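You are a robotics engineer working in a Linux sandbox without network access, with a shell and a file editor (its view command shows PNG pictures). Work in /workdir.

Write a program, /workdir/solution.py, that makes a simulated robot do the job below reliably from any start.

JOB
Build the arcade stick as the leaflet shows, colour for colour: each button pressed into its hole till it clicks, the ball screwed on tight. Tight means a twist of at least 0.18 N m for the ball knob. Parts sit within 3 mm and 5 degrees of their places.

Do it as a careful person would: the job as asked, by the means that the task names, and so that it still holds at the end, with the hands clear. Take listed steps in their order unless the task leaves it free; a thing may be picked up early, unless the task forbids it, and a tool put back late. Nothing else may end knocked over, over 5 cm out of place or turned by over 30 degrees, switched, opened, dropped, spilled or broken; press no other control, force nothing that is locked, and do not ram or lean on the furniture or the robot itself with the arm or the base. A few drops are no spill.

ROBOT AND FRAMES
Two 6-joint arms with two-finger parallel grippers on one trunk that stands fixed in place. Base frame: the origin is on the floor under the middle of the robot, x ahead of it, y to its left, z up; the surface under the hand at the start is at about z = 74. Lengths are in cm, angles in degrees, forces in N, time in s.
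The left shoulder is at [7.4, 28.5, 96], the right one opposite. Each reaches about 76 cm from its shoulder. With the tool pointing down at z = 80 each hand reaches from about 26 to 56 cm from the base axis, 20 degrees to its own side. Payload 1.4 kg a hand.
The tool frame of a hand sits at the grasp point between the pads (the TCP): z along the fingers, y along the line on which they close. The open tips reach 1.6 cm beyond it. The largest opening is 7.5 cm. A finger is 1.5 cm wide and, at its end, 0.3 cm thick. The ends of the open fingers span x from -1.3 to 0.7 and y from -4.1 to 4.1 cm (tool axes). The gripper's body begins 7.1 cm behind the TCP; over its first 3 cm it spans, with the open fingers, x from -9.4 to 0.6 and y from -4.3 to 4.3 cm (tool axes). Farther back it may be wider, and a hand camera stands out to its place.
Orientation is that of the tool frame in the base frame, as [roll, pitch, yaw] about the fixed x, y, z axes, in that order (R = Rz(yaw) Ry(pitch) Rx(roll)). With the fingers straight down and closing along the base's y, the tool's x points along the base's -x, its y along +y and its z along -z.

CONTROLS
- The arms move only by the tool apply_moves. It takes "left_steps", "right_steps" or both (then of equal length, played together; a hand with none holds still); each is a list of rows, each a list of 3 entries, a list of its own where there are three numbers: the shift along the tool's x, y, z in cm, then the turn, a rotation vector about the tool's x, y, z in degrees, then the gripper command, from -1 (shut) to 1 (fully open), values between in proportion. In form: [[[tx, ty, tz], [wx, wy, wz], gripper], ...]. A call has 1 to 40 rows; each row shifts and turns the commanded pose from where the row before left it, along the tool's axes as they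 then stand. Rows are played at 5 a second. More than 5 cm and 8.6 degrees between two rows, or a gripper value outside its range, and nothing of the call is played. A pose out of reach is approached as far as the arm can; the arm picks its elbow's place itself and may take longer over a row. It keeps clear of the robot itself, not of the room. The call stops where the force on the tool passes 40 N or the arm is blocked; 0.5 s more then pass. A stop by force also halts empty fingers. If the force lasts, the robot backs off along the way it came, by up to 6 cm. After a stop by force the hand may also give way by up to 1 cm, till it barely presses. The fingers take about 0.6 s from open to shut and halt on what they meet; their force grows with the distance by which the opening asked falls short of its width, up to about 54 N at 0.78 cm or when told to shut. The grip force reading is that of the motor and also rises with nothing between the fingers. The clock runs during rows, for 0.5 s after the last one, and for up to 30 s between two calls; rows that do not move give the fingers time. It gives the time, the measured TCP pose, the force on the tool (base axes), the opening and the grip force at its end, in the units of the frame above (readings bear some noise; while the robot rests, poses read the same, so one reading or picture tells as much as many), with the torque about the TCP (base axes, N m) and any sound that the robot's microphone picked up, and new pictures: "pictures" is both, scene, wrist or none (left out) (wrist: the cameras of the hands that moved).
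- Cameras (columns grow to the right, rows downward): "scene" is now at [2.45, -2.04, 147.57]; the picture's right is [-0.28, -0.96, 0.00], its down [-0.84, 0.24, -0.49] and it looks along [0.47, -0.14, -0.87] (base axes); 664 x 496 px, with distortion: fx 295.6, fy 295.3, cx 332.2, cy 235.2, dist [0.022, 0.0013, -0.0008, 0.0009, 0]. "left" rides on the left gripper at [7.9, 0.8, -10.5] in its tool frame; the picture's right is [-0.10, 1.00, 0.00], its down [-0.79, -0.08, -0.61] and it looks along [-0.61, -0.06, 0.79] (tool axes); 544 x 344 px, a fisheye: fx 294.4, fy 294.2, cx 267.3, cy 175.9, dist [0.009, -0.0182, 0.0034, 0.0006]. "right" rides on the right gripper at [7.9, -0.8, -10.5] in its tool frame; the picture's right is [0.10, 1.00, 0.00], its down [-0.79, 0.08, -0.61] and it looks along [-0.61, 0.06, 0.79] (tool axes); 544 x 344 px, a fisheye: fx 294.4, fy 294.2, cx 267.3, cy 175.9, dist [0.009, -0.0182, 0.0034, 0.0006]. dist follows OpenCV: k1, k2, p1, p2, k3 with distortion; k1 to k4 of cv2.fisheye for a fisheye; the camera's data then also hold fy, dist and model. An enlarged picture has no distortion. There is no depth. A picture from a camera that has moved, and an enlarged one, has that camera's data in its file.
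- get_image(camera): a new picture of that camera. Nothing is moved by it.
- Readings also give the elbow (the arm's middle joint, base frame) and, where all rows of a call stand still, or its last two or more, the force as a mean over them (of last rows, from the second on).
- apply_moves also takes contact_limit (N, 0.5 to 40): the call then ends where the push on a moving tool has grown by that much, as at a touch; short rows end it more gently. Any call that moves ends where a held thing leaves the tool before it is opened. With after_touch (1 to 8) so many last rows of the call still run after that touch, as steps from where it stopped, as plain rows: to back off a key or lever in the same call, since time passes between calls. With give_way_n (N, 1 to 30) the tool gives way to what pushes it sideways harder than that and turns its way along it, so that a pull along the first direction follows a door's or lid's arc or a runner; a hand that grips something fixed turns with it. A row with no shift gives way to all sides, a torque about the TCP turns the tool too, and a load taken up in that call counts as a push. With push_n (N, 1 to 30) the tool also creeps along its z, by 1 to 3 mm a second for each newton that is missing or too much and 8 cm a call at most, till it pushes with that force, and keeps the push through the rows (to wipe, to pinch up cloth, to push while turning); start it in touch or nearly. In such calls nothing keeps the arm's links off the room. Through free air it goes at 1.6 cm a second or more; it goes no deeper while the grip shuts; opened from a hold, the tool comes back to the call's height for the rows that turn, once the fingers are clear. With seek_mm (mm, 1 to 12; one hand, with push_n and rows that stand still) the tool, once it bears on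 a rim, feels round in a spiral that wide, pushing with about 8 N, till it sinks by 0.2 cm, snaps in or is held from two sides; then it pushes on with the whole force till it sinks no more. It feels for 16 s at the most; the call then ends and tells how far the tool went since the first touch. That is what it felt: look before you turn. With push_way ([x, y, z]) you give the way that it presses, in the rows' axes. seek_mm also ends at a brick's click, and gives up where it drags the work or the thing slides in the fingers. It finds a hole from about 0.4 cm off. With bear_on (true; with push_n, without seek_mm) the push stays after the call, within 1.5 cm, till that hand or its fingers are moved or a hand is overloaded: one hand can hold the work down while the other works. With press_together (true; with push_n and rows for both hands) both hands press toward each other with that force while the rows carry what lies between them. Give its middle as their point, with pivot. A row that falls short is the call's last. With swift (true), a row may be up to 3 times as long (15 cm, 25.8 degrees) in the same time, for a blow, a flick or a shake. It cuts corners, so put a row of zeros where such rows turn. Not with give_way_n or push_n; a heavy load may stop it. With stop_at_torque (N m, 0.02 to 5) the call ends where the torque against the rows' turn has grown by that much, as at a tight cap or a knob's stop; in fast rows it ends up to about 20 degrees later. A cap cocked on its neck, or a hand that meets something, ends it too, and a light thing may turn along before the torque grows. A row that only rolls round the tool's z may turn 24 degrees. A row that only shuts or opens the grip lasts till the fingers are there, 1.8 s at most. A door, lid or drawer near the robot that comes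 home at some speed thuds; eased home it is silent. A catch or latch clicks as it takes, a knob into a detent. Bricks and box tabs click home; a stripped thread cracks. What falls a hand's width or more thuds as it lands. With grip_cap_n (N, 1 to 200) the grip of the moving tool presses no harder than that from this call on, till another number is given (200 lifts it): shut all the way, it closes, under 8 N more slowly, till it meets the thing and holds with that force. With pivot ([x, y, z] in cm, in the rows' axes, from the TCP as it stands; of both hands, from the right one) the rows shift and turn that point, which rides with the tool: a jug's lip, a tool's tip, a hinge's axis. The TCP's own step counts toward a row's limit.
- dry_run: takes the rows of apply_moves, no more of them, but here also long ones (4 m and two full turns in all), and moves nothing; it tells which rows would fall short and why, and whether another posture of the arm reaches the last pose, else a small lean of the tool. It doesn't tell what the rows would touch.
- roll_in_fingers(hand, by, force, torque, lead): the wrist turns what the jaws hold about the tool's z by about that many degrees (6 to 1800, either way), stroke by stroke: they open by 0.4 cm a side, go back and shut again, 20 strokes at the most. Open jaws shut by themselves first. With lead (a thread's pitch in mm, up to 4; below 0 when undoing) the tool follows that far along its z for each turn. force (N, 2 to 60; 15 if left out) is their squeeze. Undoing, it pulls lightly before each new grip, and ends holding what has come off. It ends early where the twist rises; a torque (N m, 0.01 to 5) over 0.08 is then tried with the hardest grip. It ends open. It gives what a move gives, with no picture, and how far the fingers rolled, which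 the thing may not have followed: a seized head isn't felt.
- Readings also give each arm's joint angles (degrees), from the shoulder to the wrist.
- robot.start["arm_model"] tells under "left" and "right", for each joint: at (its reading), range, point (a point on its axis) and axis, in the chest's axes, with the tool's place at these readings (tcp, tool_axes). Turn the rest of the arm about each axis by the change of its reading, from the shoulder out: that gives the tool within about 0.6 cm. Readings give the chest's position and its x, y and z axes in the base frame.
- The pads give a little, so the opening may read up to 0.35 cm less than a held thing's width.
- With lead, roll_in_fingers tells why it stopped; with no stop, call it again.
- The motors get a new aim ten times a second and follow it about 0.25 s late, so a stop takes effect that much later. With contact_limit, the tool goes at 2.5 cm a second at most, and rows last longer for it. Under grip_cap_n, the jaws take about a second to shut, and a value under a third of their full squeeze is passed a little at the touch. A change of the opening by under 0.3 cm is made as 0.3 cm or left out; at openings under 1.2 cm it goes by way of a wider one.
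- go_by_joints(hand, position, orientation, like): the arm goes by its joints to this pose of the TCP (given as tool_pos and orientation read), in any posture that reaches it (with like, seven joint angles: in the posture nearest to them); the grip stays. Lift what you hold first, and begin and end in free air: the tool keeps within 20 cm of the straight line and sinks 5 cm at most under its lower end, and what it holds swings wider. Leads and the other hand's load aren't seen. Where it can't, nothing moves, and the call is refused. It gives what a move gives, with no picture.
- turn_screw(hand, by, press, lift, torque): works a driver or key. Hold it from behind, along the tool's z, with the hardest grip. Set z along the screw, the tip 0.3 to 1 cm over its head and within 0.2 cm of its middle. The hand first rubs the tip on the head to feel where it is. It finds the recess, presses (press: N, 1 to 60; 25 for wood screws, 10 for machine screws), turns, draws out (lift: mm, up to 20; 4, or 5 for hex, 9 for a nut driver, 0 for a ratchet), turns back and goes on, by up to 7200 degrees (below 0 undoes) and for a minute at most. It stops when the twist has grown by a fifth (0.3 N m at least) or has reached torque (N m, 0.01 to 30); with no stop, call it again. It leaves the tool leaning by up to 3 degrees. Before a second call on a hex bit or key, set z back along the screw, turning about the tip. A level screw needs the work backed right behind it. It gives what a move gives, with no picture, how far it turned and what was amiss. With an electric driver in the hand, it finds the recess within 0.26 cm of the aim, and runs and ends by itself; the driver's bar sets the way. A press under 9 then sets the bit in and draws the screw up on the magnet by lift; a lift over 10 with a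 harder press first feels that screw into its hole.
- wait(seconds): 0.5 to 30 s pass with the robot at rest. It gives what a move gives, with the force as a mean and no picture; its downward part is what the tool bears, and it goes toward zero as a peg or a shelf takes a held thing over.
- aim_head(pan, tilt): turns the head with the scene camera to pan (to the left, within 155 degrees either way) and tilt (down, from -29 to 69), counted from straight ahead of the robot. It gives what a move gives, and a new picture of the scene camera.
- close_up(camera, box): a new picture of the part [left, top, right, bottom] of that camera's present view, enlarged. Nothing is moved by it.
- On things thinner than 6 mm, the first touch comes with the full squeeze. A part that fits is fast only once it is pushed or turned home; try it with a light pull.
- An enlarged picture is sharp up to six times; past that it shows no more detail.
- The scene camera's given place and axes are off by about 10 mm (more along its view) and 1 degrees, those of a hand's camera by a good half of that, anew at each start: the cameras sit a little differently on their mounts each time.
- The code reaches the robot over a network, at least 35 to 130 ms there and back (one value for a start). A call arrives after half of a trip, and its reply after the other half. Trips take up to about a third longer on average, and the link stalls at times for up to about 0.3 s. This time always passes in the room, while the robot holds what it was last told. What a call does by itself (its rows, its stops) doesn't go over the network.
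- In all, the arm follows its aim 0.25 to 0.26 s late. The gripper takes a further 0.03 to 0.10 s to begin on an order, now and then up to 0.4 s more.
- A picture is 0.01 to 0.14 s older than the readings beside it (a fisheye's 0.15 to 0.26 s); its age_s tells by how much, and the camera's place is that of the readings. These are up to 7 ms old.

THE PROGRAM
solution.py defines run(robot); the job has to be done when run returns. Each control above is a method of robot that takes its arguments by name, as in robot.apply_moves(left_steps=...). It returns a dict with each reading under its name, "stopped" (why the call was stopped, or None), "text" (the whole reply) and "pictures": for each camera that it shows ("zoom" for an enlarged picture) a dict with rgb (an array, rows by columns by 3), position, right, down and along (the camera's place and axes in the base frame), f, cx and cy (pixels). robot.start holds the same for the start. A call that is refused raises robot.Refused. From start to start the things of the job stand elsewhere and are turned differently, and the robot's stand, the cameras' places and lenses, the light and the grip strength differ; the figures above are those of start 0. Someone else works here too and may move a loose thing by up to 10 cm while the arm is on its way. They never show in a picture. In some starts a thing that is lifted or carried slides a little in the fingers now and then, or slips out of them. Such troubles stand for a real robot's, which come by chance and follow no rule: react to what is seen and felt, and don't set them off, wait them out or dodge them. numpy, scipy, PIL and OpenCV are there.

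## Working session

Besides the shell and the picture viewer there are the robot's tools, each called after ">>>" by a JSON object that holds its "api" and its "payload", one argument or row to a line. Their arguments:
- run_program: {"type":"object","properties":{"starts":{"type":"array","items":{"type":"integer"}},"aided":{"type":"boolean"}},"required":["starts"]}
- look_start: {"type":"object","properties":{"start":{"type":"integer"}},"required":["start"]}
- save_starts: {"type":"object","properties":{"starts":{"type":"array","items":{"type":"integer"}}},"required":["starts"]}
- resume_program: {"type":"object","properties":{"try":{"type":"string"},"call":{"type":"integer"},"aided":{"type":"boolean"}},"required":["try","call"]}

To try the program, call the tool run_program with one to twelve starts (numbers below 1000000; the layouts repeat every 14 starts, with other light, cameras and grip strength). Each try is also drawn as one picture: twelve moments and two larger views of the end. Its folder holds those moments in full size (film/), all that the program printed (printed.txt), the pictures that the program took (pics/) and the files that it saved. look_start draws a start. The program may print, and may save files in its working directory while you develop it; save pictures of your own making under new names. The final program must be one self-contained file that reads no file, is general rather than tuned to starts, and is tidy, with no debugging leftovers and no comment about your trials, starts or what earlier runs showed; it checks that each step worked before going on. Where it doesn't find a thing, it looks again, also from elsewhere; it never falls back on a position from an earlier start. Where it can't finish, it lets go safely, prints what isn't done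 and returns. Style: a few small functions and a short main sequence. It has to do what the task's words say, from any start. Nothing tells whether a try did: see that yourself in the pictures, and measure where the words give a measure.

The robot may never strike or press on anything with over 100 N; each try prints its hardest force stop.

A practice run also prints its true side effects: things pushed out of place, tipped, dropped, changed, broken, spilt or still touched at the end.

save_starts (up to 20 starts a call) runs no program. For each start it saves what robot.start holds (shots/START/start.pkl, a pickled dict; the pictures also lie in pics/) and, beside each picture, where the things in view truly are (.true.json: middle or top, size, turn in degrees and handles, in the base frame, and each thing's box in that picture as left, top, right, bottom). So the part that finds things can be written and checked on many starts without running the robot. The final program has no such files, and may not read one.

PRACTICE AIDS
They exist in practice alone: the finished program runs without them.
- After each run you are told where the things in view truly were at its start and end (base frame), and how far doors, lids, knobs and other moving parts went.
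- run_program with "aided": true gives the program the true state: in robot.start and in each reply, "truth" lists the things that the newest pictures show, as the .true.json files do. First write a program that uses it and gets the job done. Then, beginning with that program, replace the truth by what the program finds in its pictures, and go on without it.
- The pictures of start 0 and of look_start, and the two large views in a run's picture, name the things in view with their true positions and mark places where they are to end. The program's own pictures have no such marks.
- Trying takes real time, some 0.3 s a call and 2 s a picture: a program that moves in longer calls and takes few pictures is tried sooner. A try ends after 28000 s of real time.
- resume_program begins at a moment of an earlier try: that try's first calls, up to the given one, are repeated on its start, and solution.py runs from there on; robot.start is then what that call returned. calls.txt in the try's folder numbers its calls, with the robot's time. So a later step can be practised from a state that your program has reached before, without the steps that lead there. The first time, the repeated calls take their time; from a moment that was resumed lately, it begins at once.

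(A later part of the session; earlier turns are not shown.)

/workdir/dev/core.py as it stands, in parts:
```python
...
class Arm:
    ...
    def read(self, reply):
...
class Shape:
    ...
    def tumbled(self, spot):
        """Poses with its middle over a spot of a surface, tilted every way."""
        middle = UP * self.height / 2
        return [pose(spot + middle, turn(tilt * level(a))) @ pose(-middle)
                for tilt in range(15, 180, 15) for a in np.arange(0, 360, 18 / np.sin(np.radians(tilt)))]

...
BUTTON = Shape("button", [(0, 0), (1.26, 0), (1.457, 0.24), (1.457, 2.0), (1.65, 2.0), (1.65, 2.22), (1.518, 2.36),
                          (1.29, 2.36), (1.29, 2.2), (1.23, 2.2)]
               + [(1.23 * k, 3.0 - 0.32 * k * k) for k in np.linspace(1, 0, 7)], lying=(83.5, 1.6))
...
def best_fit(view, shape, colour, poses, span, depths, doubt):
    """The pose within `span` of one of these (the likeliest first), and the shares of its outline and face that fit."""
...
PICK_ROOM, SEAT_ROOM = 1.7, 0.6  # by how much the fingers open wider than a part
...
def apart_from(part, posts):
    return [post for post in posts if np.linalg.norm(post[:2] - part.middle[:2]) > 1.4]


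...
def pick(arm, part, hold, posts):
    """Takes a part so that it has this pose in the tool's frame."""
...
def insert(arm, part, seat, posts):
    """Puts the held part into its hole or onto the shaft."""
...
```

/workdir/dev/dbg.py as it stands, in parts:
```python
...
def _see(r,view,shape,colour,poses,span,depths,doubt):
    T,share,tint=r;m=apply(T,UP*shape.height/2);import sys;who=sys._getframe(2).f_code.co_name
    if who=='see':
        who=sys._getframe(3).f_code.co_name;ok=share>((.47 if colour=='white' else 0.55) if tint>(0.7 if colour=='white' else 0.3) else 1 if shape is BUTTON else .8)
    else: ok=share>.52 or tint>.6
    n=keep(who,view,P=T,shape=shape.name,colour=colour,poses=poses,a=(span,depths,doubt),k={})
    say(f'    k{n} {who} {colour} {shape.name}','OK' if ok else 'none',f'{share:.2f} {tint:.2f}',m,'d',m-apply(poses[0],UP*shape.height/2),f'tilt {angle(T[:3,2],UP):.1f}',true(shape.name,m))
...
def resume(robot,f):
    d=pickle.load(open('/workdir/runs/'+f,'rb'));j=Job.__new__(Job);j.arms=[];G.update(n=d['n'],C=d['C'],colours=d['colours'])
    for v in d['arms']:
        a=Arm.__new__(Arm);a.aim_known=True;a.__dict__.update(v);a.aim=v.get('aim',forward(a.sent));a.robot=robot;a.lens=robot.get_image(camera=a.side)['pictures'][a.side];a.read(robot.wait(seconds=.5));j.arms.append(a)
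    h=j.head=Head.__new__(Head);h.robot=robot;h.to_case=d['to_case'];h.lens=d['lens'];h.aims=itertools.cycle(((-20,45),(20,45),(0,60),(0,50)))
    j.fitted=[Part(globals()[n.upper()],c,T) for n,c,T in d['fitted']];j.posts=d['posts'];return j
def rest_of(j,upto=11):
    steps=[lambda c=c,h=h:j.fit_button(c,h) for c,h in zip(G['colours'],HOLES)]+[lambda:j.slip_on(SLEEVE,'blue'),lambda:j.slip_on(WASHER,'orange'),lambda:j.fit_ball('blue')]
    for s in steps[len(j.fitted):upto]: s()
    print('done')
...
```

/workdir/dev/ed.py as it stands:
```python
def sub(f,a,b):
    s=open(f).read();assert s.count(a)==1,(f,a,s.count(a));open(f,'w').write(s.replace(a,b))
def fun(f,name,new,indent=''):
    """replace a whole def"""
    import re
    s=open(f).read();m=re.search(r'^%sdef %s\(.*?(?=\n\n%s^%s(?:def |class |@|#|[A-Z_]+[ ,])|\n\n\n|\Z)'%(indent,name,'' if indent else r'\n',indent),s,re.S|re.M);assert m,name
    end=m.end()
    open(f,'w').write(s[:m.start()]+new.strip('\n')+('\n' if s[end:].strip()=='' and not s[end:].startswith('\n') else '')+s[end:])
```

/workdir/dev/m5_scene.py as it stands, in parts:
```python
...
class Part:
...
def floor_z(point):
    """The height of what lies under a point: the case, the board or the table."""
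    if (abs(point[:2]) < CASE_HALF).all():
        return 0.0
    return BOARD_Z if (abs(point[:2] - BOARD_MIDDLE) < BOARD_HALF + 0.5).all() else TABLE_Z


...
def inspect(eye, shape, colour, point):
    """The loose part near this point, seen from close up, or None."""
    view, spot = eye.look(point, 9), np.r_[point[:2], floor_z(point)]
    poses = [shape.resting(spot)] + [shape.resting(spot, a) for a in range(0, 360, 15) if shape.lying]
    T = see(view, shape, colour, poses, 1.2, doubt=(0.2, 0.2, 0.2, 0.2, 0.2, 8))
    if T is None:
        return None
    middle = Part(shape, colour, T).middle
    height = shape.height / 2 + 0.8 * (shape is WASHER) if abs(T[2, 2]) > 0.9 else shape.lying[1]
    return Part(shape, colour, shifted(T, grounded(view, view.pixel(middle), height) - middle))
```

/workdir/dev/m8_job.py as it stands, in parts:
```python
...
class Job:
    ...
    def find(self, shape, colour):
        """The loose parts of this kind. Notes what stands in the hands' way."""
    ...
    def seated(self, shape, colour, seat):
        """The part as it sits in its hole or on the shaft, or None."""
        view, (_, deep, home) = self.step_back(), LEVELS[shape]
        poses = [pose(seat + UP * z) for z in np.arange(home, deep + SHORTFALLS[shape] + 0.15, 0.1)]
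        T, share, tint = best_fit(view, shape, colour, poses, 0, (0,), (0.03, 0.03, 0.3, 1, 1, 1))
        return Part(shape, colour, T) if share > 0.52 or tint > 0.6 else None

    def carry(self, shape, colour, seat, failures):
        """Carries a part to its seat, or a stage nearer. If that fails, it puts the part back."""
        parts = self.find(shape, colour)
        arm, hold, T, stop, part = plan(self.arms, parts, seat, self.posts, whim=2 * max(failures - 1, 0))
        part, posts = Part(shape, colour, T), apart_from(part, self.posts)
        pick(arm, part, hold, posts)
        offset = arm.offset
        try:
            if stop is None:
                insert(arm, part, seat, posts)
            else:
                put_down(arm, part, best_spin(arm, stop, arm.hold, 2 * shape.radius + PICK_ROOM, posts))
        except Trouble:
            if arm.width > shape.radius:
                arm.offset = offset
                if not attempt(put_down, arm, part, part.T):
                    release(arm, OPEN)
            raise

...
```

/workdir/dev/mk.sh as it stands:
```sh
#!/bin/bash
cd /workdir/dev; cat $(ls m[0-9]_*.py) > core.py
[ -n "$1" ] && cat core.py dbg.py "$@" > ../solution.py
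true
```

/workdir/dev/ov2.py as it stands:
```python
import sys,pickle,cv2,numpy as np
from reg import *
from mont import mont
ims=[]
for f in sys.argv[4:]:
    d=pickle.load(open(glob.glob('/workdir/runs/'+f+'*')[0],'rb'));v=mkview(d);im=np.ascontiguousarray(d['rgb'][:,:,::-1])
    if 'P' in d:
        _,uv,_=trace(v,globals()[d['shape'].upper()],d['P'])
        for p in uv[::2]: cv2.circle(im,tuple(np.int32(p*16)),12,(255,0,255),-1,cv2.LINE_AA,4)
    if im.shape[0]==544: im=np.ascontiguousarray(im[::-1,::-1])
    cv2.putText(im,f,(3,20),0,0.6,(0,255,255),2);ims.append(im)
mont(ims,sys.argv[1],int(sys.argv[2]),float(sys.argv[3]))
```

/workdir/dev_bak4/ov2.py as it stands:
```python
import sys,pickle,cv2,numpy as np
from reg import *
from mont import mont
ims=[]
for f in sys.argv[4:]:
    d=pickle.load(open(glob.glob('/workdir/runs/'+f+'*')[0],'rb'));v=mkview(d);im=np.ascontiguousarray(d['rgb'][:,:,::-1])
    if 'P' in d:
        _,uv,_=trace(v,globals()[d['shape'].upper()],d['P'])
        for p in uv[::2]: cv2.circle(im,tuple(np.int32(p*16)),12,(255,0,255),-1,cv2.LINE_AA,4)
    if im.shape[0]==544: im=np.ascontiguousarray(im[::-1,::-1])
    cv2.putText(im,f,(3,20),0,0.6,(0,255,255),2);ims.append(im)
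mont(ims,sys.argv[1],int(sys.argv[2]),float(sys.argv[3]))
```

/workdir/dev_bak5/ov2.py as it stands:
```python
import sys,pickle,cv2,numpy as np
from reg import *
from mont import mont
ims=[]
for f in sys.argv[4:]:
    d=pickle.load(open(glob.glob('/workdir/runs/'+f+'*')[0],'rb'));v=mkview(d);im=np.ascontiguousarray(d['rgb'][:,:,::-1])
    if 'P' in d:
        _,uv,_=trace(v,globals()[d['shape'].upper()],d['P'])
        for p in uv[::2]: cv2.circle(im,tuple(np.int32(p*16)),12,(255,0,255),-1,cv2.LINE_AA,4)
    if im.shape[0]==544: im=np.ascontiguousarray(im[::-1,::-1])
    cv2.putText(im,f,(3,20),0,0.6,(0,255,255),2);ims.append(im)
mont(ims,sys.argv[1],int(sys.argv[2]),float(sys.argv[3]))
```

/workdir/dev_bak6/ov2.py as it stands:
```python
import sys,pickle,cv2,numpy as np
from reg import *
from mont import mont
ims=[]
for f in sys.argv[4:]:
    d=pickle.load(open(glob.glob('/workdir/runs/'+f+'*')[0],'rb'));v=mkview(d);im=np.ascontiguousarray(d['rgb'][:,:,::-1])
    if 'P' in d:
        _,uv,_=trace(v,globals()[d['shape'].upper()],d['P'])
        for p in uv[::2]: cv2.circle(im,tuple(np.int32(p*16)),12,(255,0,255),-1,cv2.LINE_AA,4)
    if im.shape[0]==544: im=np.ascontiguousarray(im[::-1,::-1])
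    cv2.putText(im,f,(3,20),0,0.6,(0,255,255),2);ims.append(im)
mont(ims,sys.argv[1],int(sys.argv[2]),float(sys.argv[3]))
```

```bash
cd /workdir/dev; python3 ov2.py /tmp/a.png 3 0.9 027_start26/k004 029_start44/k038 029_start53/k027; grep -m3 "survey" ../runs/027_start26/dbg.txt
```

```text
    survey r(-15,3) r(-9,-20) y(-17,-23) y(-15,22) g(-22,-1) g(-7,-30) w(-26,11) w(-20,12) w(-16,-24) w(-15,-24) b(-22,7) b(-18,-29)
    survey r(-15,3) r(-9,-20) y(-17,-23) y(-15,22) g(-22,-1) g(-7,-30) w(-20,12) w(-15,-24) w(1,-10) b(-22,7) b(-18,-29)
    survey r(-15,3) r(-9,-20) y(-17,-23) y(-15,22) g(-22,-1) g(-7,-30) w(-20,12) w(-15,-24) w(1,-10) b(-18,-29) b(-1,8)
```

View /tmp/a.png

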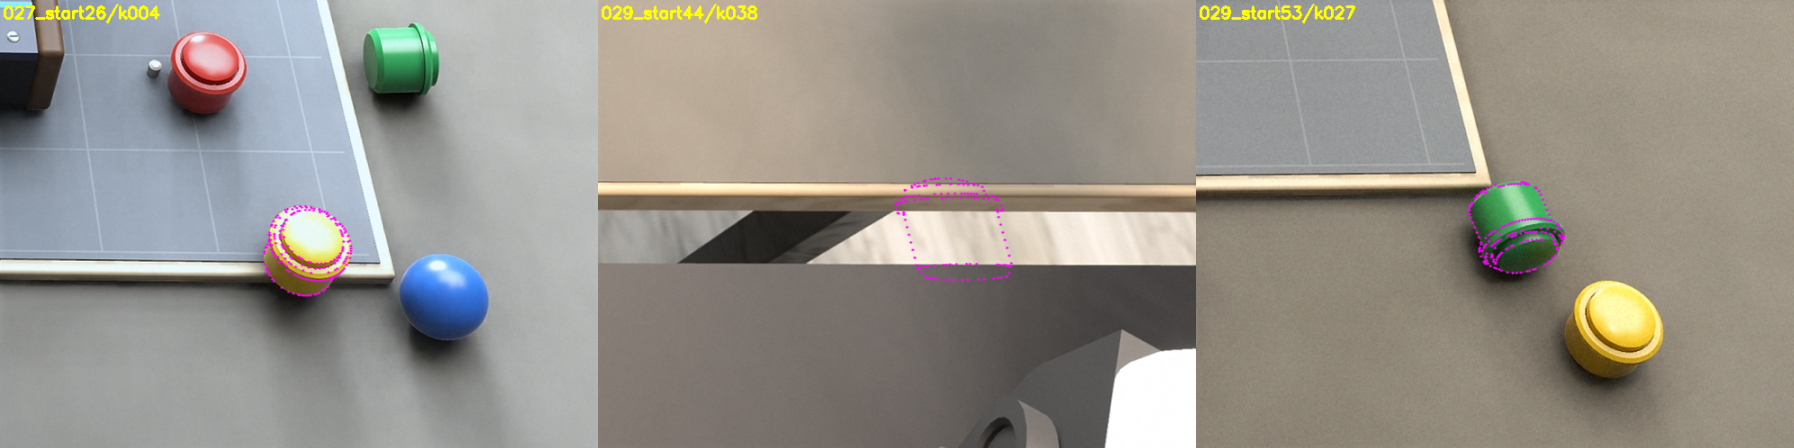

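```bash
cd /workdir/dev; cat > x.py <<'E'
from ed import *
sub('m5_scene.py','''    if T is None:
        return None
    middle = Part''','''    if T is None:
        if shape is not BUTTON:
            return None
        T, share, tint = best_fit(view, shape, colour, shape.tumbled(spot), 1.2, (0,), (0.3, 0.3, 0.3, 8, 8, 8))
        if share < 0.55 or tint < 0.7:
            return None
    middle = Part''')
sub('m8_job.py',"if share > 0.52 or tint > 0.6 else None","if share > (0.38 if tint > 0.6 else 0.52) else None")
sub('m8_job.py','''        parts = self.find(shape, colour)
''','''        parts = self.find(shape, colour)
        parts = [part for part in parts if floor_z(part.middle) == 0] or parts  # the panel is cleared first
''')
sub('dbg.py','''    else: ok=share>.52 or tint>.6
''','''    elif who=='inspect': ok=share>.55 and tint>.7;who='tumbled'
    else: ok=share>(.38 if tint>.6 else .52)
''')
E
python3 x.py; cat > e21.py <<'E'
def main(robot):
    j=resume(robot,'029_start43/ck535.pkl')
    rest_of(j,8)
E
./mk.sh e21.py
```

```text
(no output)
```

>>> {"api": "resume_program", "payload": {
  "try": "runs/029_start43",
  "call": 535,
  "aided": true
}}

```text
start 43: the program ran to its end; ended at 904 s after 78 calls; force stops 0; side effects: none; picture: runs/032_start43/film.png
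truly, at the start (base frame, cm): arcade stick case middle [58.0, -7.0, 79.2], turned -90.0 degrees; shaft sleeve middle [26.9, 2.3, 75.3], turned -164.0 degrees; dust washer middle [51.2, 17.0, 75.8], turned -90.0 degrees; arcade button middle [35.7, -29.3, 75.4], turned 176.0 degrees; arcade button middle [44.0, 15.1, 76.3], turned -90.0 degrees; arcade button middle [33.6, -11.8, 75.4], turned 115.0 degrees; arcade button middle [34.6, -3.9, 75.4], turned -37.0 degrees; arcade button middle [42.5, -26.7, 76.3], turned -148.0 degrees; arcade button middle [29.2, 15.2, 75.4], turned 95.0 degrees; arcade button middle [35.2, 4.2, 75.4], turned 62.0 degrees; arcade button middle [36.4, -21.6, 75.4], turned 81.0 degrees; ball knob middle [41.0, -39.5, 75.7], turned 51.0 degrees; arcade stick work board middle [57.2, -7.0, 74.8], turned -90.0 degrees
truly, at the end (base frame, cm): arcade stick case middle [58.1, -7.0, 79.2], turned -90.0 degrees; shaft sleeve middle [26.9, 2.3, 75.3], turned -164.0 degrees; dust washer middle [51.2, 17.0, 75.8], turned -90.0 degrees; arcade button middle [57.0, -9.2, 79.3], turned -139.0 degrees; arcade button middle [60.9, -9.8, 79.3], turned -97.0 degrees; arcade button middle [55.8, -5.6, 79.3], turned 107.0 degrees; arcade button middle [57.0, -12.9, 79.4], turned -42.0 degrees; arcade button middle [60.9, -13.5, 79.3], turned -117.0 degrees; arcade button middle [59.7, -6.2, 79.3], turned 58.0 degrees; arcade button middle [60.1, -17.1, 79.3], turned 32.0 degrees; arcade button middle [36.4, -21.6, 75.4], turned 81.0 degrees; ball knob middle [41.0, -39.5, 75.7], turned 51.0 degrees; teal t-shirt middle [60.2, 37.0, 75.1], its own corners (two of the hem, then the upper outer ends) [[44.5, 32.4, 74.9], [44.5, 41.6, 75.0], [54.7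, 47.0, 75.0], [54.7, 26.9, 75.0]], the middle of its top edge [41.9, 37.0, 74.2], 28% lying open
Traceback (most recent call last):
  File "solution.py", line 1456, in run
    try: main(Spy(robot))
         ~~~~^^^^^^^^^^^^
  File "solution.py", line 1461, in main
    rest_of(j,8)
    ~~~~~~~^^^^^
  File "solution.py", line 1450, in rest_of
    for s in steps[len(j.fitted):upto]: s()
                                        ~^^
  File "solution.py", line 1449, in <lambda>
    steps=[lambda c=c,h=h:j.fit_button(c,h) for c,h in zip(G['colours'],HOLES)]+[lambda:j.slip_on(SLEEVE,'blue'),lambda:j.slip_on(WASHER,'orange'),lambda:j.fit_ball('blue')]
                          ~~~~~~~~~~~~^^^^^
  File "solution.py", line 1312, in fit_button
    raise Trouble(f"the {part} did not click")
<run_path>.Trouble: the white button did not click
```

```bash
cd /workdir/runs; cut -c1-260 032_start43/dbg.txt
```

```text
== white button [-1.1 -5.9  0. ] call 539 t 735.6 wall 8
    k0 find_case marks 479 cam z 68.8 [ 0.01  0.01 -0.    0.01  0.02  0.02]
    k1 seated white button none 0.21 0.97 [-1.1  -5.87 -0.61] d [ 0.    0.03 -0.11] tilt 2.5 (array([-1. , -5.7,  0.7]), 25, -37.0)
    survey r(-2,-2) r(0,1) y(-23,-14) y(1,-2) g(-3,2) g(2,-6) w(-0,-6) w(1,-10) b(-31,10) b(-17,-32) o(-7,23)
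    k2 inspect white button none 0.40 0.98 [-1.03 -5.64  1.1 ] d [-0.55  0.12 -0.4 ] tilt 83.7 (array([-1. , -5.7,  0.7]), 25, -37.0)
    k3 tumbled white button none 0.49 0.97 [-1.03 -5.65  1.06] d [-0.56  0.1  -0.44] tilt 94.2 (array([-1. , -5.7,  0.7]), 25, -37.0)
    survey r(-4,1) r(-2,5) y(-23,-12) y(-1,1) g(-5,5) g(0,-3) g(12,-53) g(16,-53) w(-11,28) w(-5,19) w(-5,8) w(3,9) w(-2,-5) w(6,6) b(-32,10) b(-18,-28) o(-5,11) o(-1,3)
    k4 inspect white button none 0.19 0.98 [-11.51  27.21  -4.07] d [-0.89 -0.46 -0.47] tilt 83.5 (array([-2.3,  1.4, -0.7]), 0, 107.0)
    k5 tumbled white button none 0.22 0.95 [-11.33  27.1   -4.04] d [-0.71 -0.56 -0.44] tilt 164.8 (array([-2.3,  1.4, -0.7]), 0, 107.0)
    k6 inspect white button none 0.21 1.00 [-5.5  18.83 -3.84] d [-0.11  0.24 -0.24] tilt 83.6 (array([-2.3,  1.4, -0.7]), 0, 107.0)
    k7 tumbled white button none 0.21 1.00 [-6.6  17.65 -3.83] d [-1.21 -0.93 -0.23] tilt 45.2 (array([-2.3,  1.4, -0.7]), 0, 107.0)
    k8 inspect white button none 0.38 0.43 [-4.63  7.76  2.95] d [ 0.31 -0.69  1.45] tilt 0.5 (array([-2.3,  1.4, -0.7]), 0, 107.0)
    k9 tumbled white button none 0.28 0.46 [-4.93  8.08  3.09] d [ 0.01 -0.37  1.59] tilt 12.5 (array([-2.3,  1.4, -0.7]), 0, 107.0)
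    k10 inspect white button none 0.22 1.00 [2.65 8.22 1.26] d [-0.78 -0.66 -0.24] tilt 83.6 (array([ 1.6,  0.8, -0.7]), 0, 58.0)
    k11 tumbled white button none 0.22 0.98 [2.88 7.96 1.94] d [-0.55 -0.92  0.44] tilt 60.5 (array([ 1.6,  0.8, -0.7]), 0, 58.0)
    k12 inspect white button none 0.42 0.94 [-1.82 -5.26  1.17] d [-0.31  0.01 -0.33] tilt 0.2 (array([-1. , -5.7,  0.7]), 25, -37.0)
    k13 tumbled white button none 0.40 0.94 [-1.89 -5.08  1.16] d [-0.38  0.18 -0.34] tilt 27.0 (array([-1. , -5.7,  0.7]), 25, -37.0)
    k14 inspect white button none 0.22 1.00 [7.04 5.45 2.77] d [ 0.68 -0.27  1.27] tilt 83.5 (array([ 1.6,  0.8, -0.7]), 0, 58.0)
    k15 tumbled white button none 0.31 0.99 [6.62 5.88 2.45] d [0.26 0.15 0.95] tilt 153.1 (array([ 1.6,  0.8, -0.7]), 0, 58.0)
    survey r(-2,-2) y(-23,-15) y(-1,-4) g(-5,-1) g(-0,-9) w(-4,22) w(-4,-9) w(-3,3) w(-3,8) w(-9,-9) w(-7,13) w(4,-52) w(-2,12) w(-2,-7) w(-1,-12) b(-32,9) b(-18,-33) o(-8,22) o(-3,-11) o(-2,-3)
    k16 inspect white button none 0.16 0.95 [-4.57 22.29 -3.52] d [-0.6   0.4   0.08] tilt 83.4 (array([-2.3,  1.4, -0.7]), 0, 107.0)
    k17 tumbled white button none 0.40 1.00 [-2.5  21.31 -3.46] d [ 1.47 -0.58  0.14] tilt 28.3 (array([-2.3,  1.4, -0.7]), 0, 107.0)
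    k18 inspect white button none 0.27 0.77 [-3.38 -7.65  2.78] d [0.15 1.01 1.28] tilt 83.5 (array([-1. , -5.7,  0.7]), 25, -37.0)
    k19 tumbled white button none 0.36 0.98 [-3.57 -7.77  1.73] d [-0.04  0.89  0.23] tilt 164.8 (array([-1. , -5.7,  0.7]), 25, -37.0)
    k20 inspect white button none 0.26 0.90 [-2.84  7.5   0.94] d [ 0.1  -0.44 -0.56] tilt 83.5 (array([-2.3,  1.4, -0.7]), 0, 107.0)
    k21 tumbled white button none 0.33 0.91 [-2.34  7.09  1.19] d [ 0.6  -0.84 -0.31] tilt 31.6 (array([-2.3,  1.4, -0.7]), 0, 107.0)
    k22 inspect white button none 0.17 0.74 [-8.95 -9.38  0.58] d [ 0.01 -0.82 -0.92] tilt 83.5 (array([-1. , -5.7,  0.7]), 25, -37.0)
    k23 tumbled white button none 0.24 0.69 [-8.68 -7.91  2.78] d [0.28 0.65 1.28] tilt 148.5 (array([-1. , -5.7,  0.7]), 25, -37.0)
    k24 inspect white button none 0.19 0.95 [-6.76 12.55  1.38] d [-0.16 -0.01 -0.12] tilt 83.4 (array([-2.3,  1.4, -0.7]), 0, 107.0)
    k25 tumbled white button none 0.48 0.80 [-5.74 11.9   0.91] d [ 0.85 -0.65 -0.59] tilt 149.7 (array([-2.3,  1.4, -0.7]), 0, 107.0)
    k26 inspect white button none 0.09 1.00 [  3.86 -52.75  -4.14] d [-0.02 -0.66  0.36] tilt 83.5 (array([  2. , -10.1,  -0.7]), 0, 32.0)
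    k27 tumbled white button none 0.14 1.00 [  3.71 -52.15  -4.69] d [-0.17 -0.07 -0.19] tilt 111.6 (array([  2. , -10.1,  -0.7]), 0, 32.0)
    k28 inspect white button none 0.26 0.84 [-3.31 13.21  1.74] d [-0.82  0.91  0.24] tilt 83.5 (array([-2.3,  1.4, -0.7]), 0, 107.0)
    k29 tumbled white button none 0.54 0.86 [-3.27 12.02  0.83] d [-0.77 -0.29 -0.67] tilt 149.5 (array([-2.3,  1.4, -0.7]), 0, 107.0)
    k30 inspect white button none 0.31 0.93 [-2.29 -6.44  0.92] d [-0.54  0.38 -0.58] tilt 83.5 (array([-1. , -5.7,  0.7]), 25, -37.0)
    k31 tumbled white button none 0.37 0.95 [-2.1  -6.77  0.8 ] d [-0.35  0.06 -0.7 ] tilt 163.9 (array([-1. , -5.7,  0.7]), 25, -37.0)
    k32 inspect white button none 0.41 0.91 [ -0.87 -11.96   1.  ] d [ 0.26  0.33 -0.5 ] tilt 0.9 (array([  2. , -10.1,  -0.7]), 0, 32.0)
    k33 tumbled white button none 0.31 0.86 [ -1.3  -12.39   1.1 ] d [-0.17 -0.1  -0.4 ] tilt 9.0 (array([  2. , -10.1,  -0.7]), 0, 32.0)
>>> Setback: no loose white button is in sight.
    k0 find_case marks 488 cam z 69.6 [-0.43 -0.52 -0.22 -0.    0.19 -0.09]
    k34 seated white button none 0.26 0.97 [-1.11 -5.87 -0.63] d [-0.01  0.03 -0.13] tilt 3.2 (array([-1. , -5.7,  0.7]), 25, -37.0)
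    survey r(-2,-2) r(0,1) y(-23,-14) y(1,-2) g(-3,2) g(2,-6) w(-1,-6) w(1,-10) w(6,41) b(-31,10) b(-17,-32) o(-7,23)
    k35 inspect white button none 0.46 0.99 [-0.97 -5.66  1.  ] d [-0.39  0.11 -0.5 ] tilt 83.5 (array([-1. , -5.7,  0.7]), 25, -37.0)
    k36 tumbled white button OK 0.68 0.97 [-1.23 -5.63  1.3 ] d [-0.64  0.14 -0.2 ] tilt 24.0 (array([-1. , -5.7,  0.7]), 25, -37.0)
    k37 inspect white button none 0.19 0.91 [ 7.27 40.2  -4.21] d [ 0.8  -0.75  0.29] tilt 83.5 (array([ 1.6,  0.8, -0.7]), 0, 58.0)
    k38 tumbled white button none 0.26 0.94 [ 6.74 40.43 -4.73] d [ 0.28 -0.53 -0.23] tilt 117.8 (array([ 1.6,  0.8, -0.7]), 0, 58.0)
  plan right lean 56 from [-1.83 -6.02  0.13] to None
    k39 find_part white button OK 0.93 0.97 [-1.31 -6.31  0.75] d [ 0.07 -0.71 -0.75] tilt 24.2 (array([-1. , -5.7,  0.7]), 25, -37.0)
    k40 find_part white button OK 0.85 0.97 [-1.36 -5.53  1.35] d [ 0.02  0.08 -0.15] tilt 24.0 (array([-1. , -5.7,  0.7]), 25, -37.0)
    picked tool [-1.5  -5.75  2.67] dq [-0.14  0.46  0.29 -0.36  0.02 -0.1 ] F [-6.8, -1.5, 0.9] w 3.19 21.2
    k41 find_panel marks 369 cam z 4.8 
      offset [0.35 0.48 0.24] [ 0.06  0.05 -0.11]
    k42 find_hold white button OK 0.90 0.95 [-0.97 -5.27  4.11] d [-0.17 -0.09 -0.01] tilt 2.6 (array([-1. , -5.3,  3.9]), 2, -42.0)
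    k43 find_panel marks 247 cam z 2.6 
      offset [0.29 0.48 0.28] [ 0.04  0.07 -0.07]
    k44 find_hold white button OK 0.90 0.88 [-1.13 -5.98  2.5 ] d [-0.01  0.   -0.  ] tilt 0.2 (array([-1.1, -6. ,  2.3]), 0, -42.0)
    feel -0.24 15 foot [-0.02 -0.02 -0.23] | 1.6(0.7) 1.3(0.8) 1.1(0.7) 0.9(1.0) 0.6(0.8) 0.5(0.8) 0.5(0.6) 0.5(0.7) 0.5(0.4,0.5:4) 0.5(0.7,1:4) 0.5(0.6,1.5:4) 0.5(0.4,2:5) 0.4(0.5,2.5:6) -0.2(1.6,3:2)
    k0 find_case marks 494 cam z 69.6 [-0.   -0.    0.    0.   -0.01  0.  ]
    k45 seated white button OK 0.52 1.00 [-1.11 -5.89 -0.34] d [-0.01  0.01  0.16] tilt 1.7 (array([-1.1, -5.9, -0.6]), 0, -42.0)
>>> Setback: no hand can press the button.
== white button [-1.1 -5.9  0. ] call 610 t 899.7 wall 345
    k0 find_case marks 497 cam z 69.6 [ 0.  0. -0.  0.  0.  0.]
    k46 seated white button OK 0.53 1.00 [-1.11 -5.89 -0.34] d [-0.01  0.01  0.16] tilt 1.7 (array([-1.1, -5.9, -0.6]), 0, -42.0)
>>> Setback: no hand can press the button.
== white button [-1.1 -5.9  0. ] call 611 t 899.7 wall 349
    k0 find_case marks 498 cam z 69.6 [-0.  0.  0. -0. -0. -0.]
    k47 seated white button OK 0.52 1.00 [-1.11 -5.89 -0.34] d [-0.01  0.01  0.16] tilt 1.8 (array([-1.1, -5.9, -0.6]), 0, -42.0)
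>>> Setback: no hand can press the button.
== white button [-1.1 -5.9  0. ] call 612 t 899.7 wall 353
    k0 find_case marks 497 cam z 69.6 [ 0.   -0.   -0.    0.01  0.    0.  ]
    k48 seated white button OK 0.53 1.00 [-1.11 -5.89 -0.34] d [-0.01  0.01  0.16] tilt 1.7 (array([-1.1, -5.9, -0.6]), 0, -42.0)
>>> Setback: no hand can press the button.
>>> Traceback (most recent call last):
  File "solution.py", line 1456, in run
    try: main(Spy(robot))
         ~~~~^^^^^^^^^^^^
  File "solution.py", line 1461, in main
    rest_of(j,8)
    ~~~~~~~^^^^^
  File "solution.py", line 1450, in rest_of
    for s in steps[len(j.fitted):upto]: s()
                                        ~^^
  File "solution.py", line 1449, in <lambda>
    steps=[lambda c=c,h=h:j.fit_button(c,h) for c,h in zip(G['colours'],HOLES)]+[lambda:j.slip_on(SLEEVE,'blue'),lambda:j.slip_on(WASHER,'orange'),lambda:j.fit_ball('blue')]
                          ~~~~~~~~~~~~^^^^^
  File "solution.py", line 1312, in fit_button
    raise Trouble(f"the {part} did not click")
<run_path>.Trouble: the white button did not click

end call 613 t 899.7 wall 356
```

```bash
cd /workdir/dev; cat > x.py <<'E'
from ed import *
sub('m8_job.py','''        part, posts = Part(shape, colour, T), apart_from(part, self.posts)
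''','''        part, self.posts = Part(shape, colour, T), apart_from(part, self.posts)
''')
s=open('m8_job.py').read()
s=s.replace("pick(arm, part, hold, posts)","pick(arm, part, hold, self.posts)").replace("insert(arm, part, seat, posts)","insert(arm, part, seat, self.posts)").replace("+ PICK_ROOM, posts))","+ PICK_ROOM, self.posts))")
open('m8_job.py','w').write(s)
sub('m5_scene.py',"share < 0.55 or tint < 0.7","share < 0.56 or tint < 0.7")
E
python3 x.py; sed -n '/def carry/,/def fit_button/p' m8_job.py; cat full.py; ./mk.sh full.py; python3 -c "
import sys; sys.path.insert(0,'/workdir'); import solution"
```

```text
    def carry(self, shape, colour, seat, failures):
        """Carries a part to its seat, or a stage nearer. If that fails, it puts the part back."""
        parts = self.find(shape, colour)
        parts = [part for part in parts if floor_z(part.middle) == 0] or parts  # the panel is cleared first
        arm, hold, T, stop, part = plan(self.arms, parts, seat, self.posts, whim=2 * max(failures - 1, 0))
        part, self.posts = Part(shape, colour, T), apart_from(part, self.posts)
        pick(arm, part, hold, self.posts)
        offset = arm.offset
        try:
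            if stop is None:
                insert(arm, part, seat, self.posts)
            else:
                put_down(arm, part, best_spin(arm, stop, arm.hold, 2 * shape.radius + PICK_ROOM, self.posts))
        except Trouble:
            if arm.width > shape.radius:
                arm.offset = offset
                if not attempt(put_down, arm, part, part.T):
                    release(arm, OPEN)
            raise

    def bring(self, shape, colour, seat):
        """Gets a part into its hole or onto the shaft."""
        failures = 0
        for _ in range(14):
            part = self.seated(shape, colour, seat)
            if part:
                return part
            failures = 0 if attempt(self.carry, shape, colour, seat, failures) else failures + 1
        raise Trouble(f"the {colour} {shape.name} could not be fitted")

    def fit_button(self, colour, hole):
```

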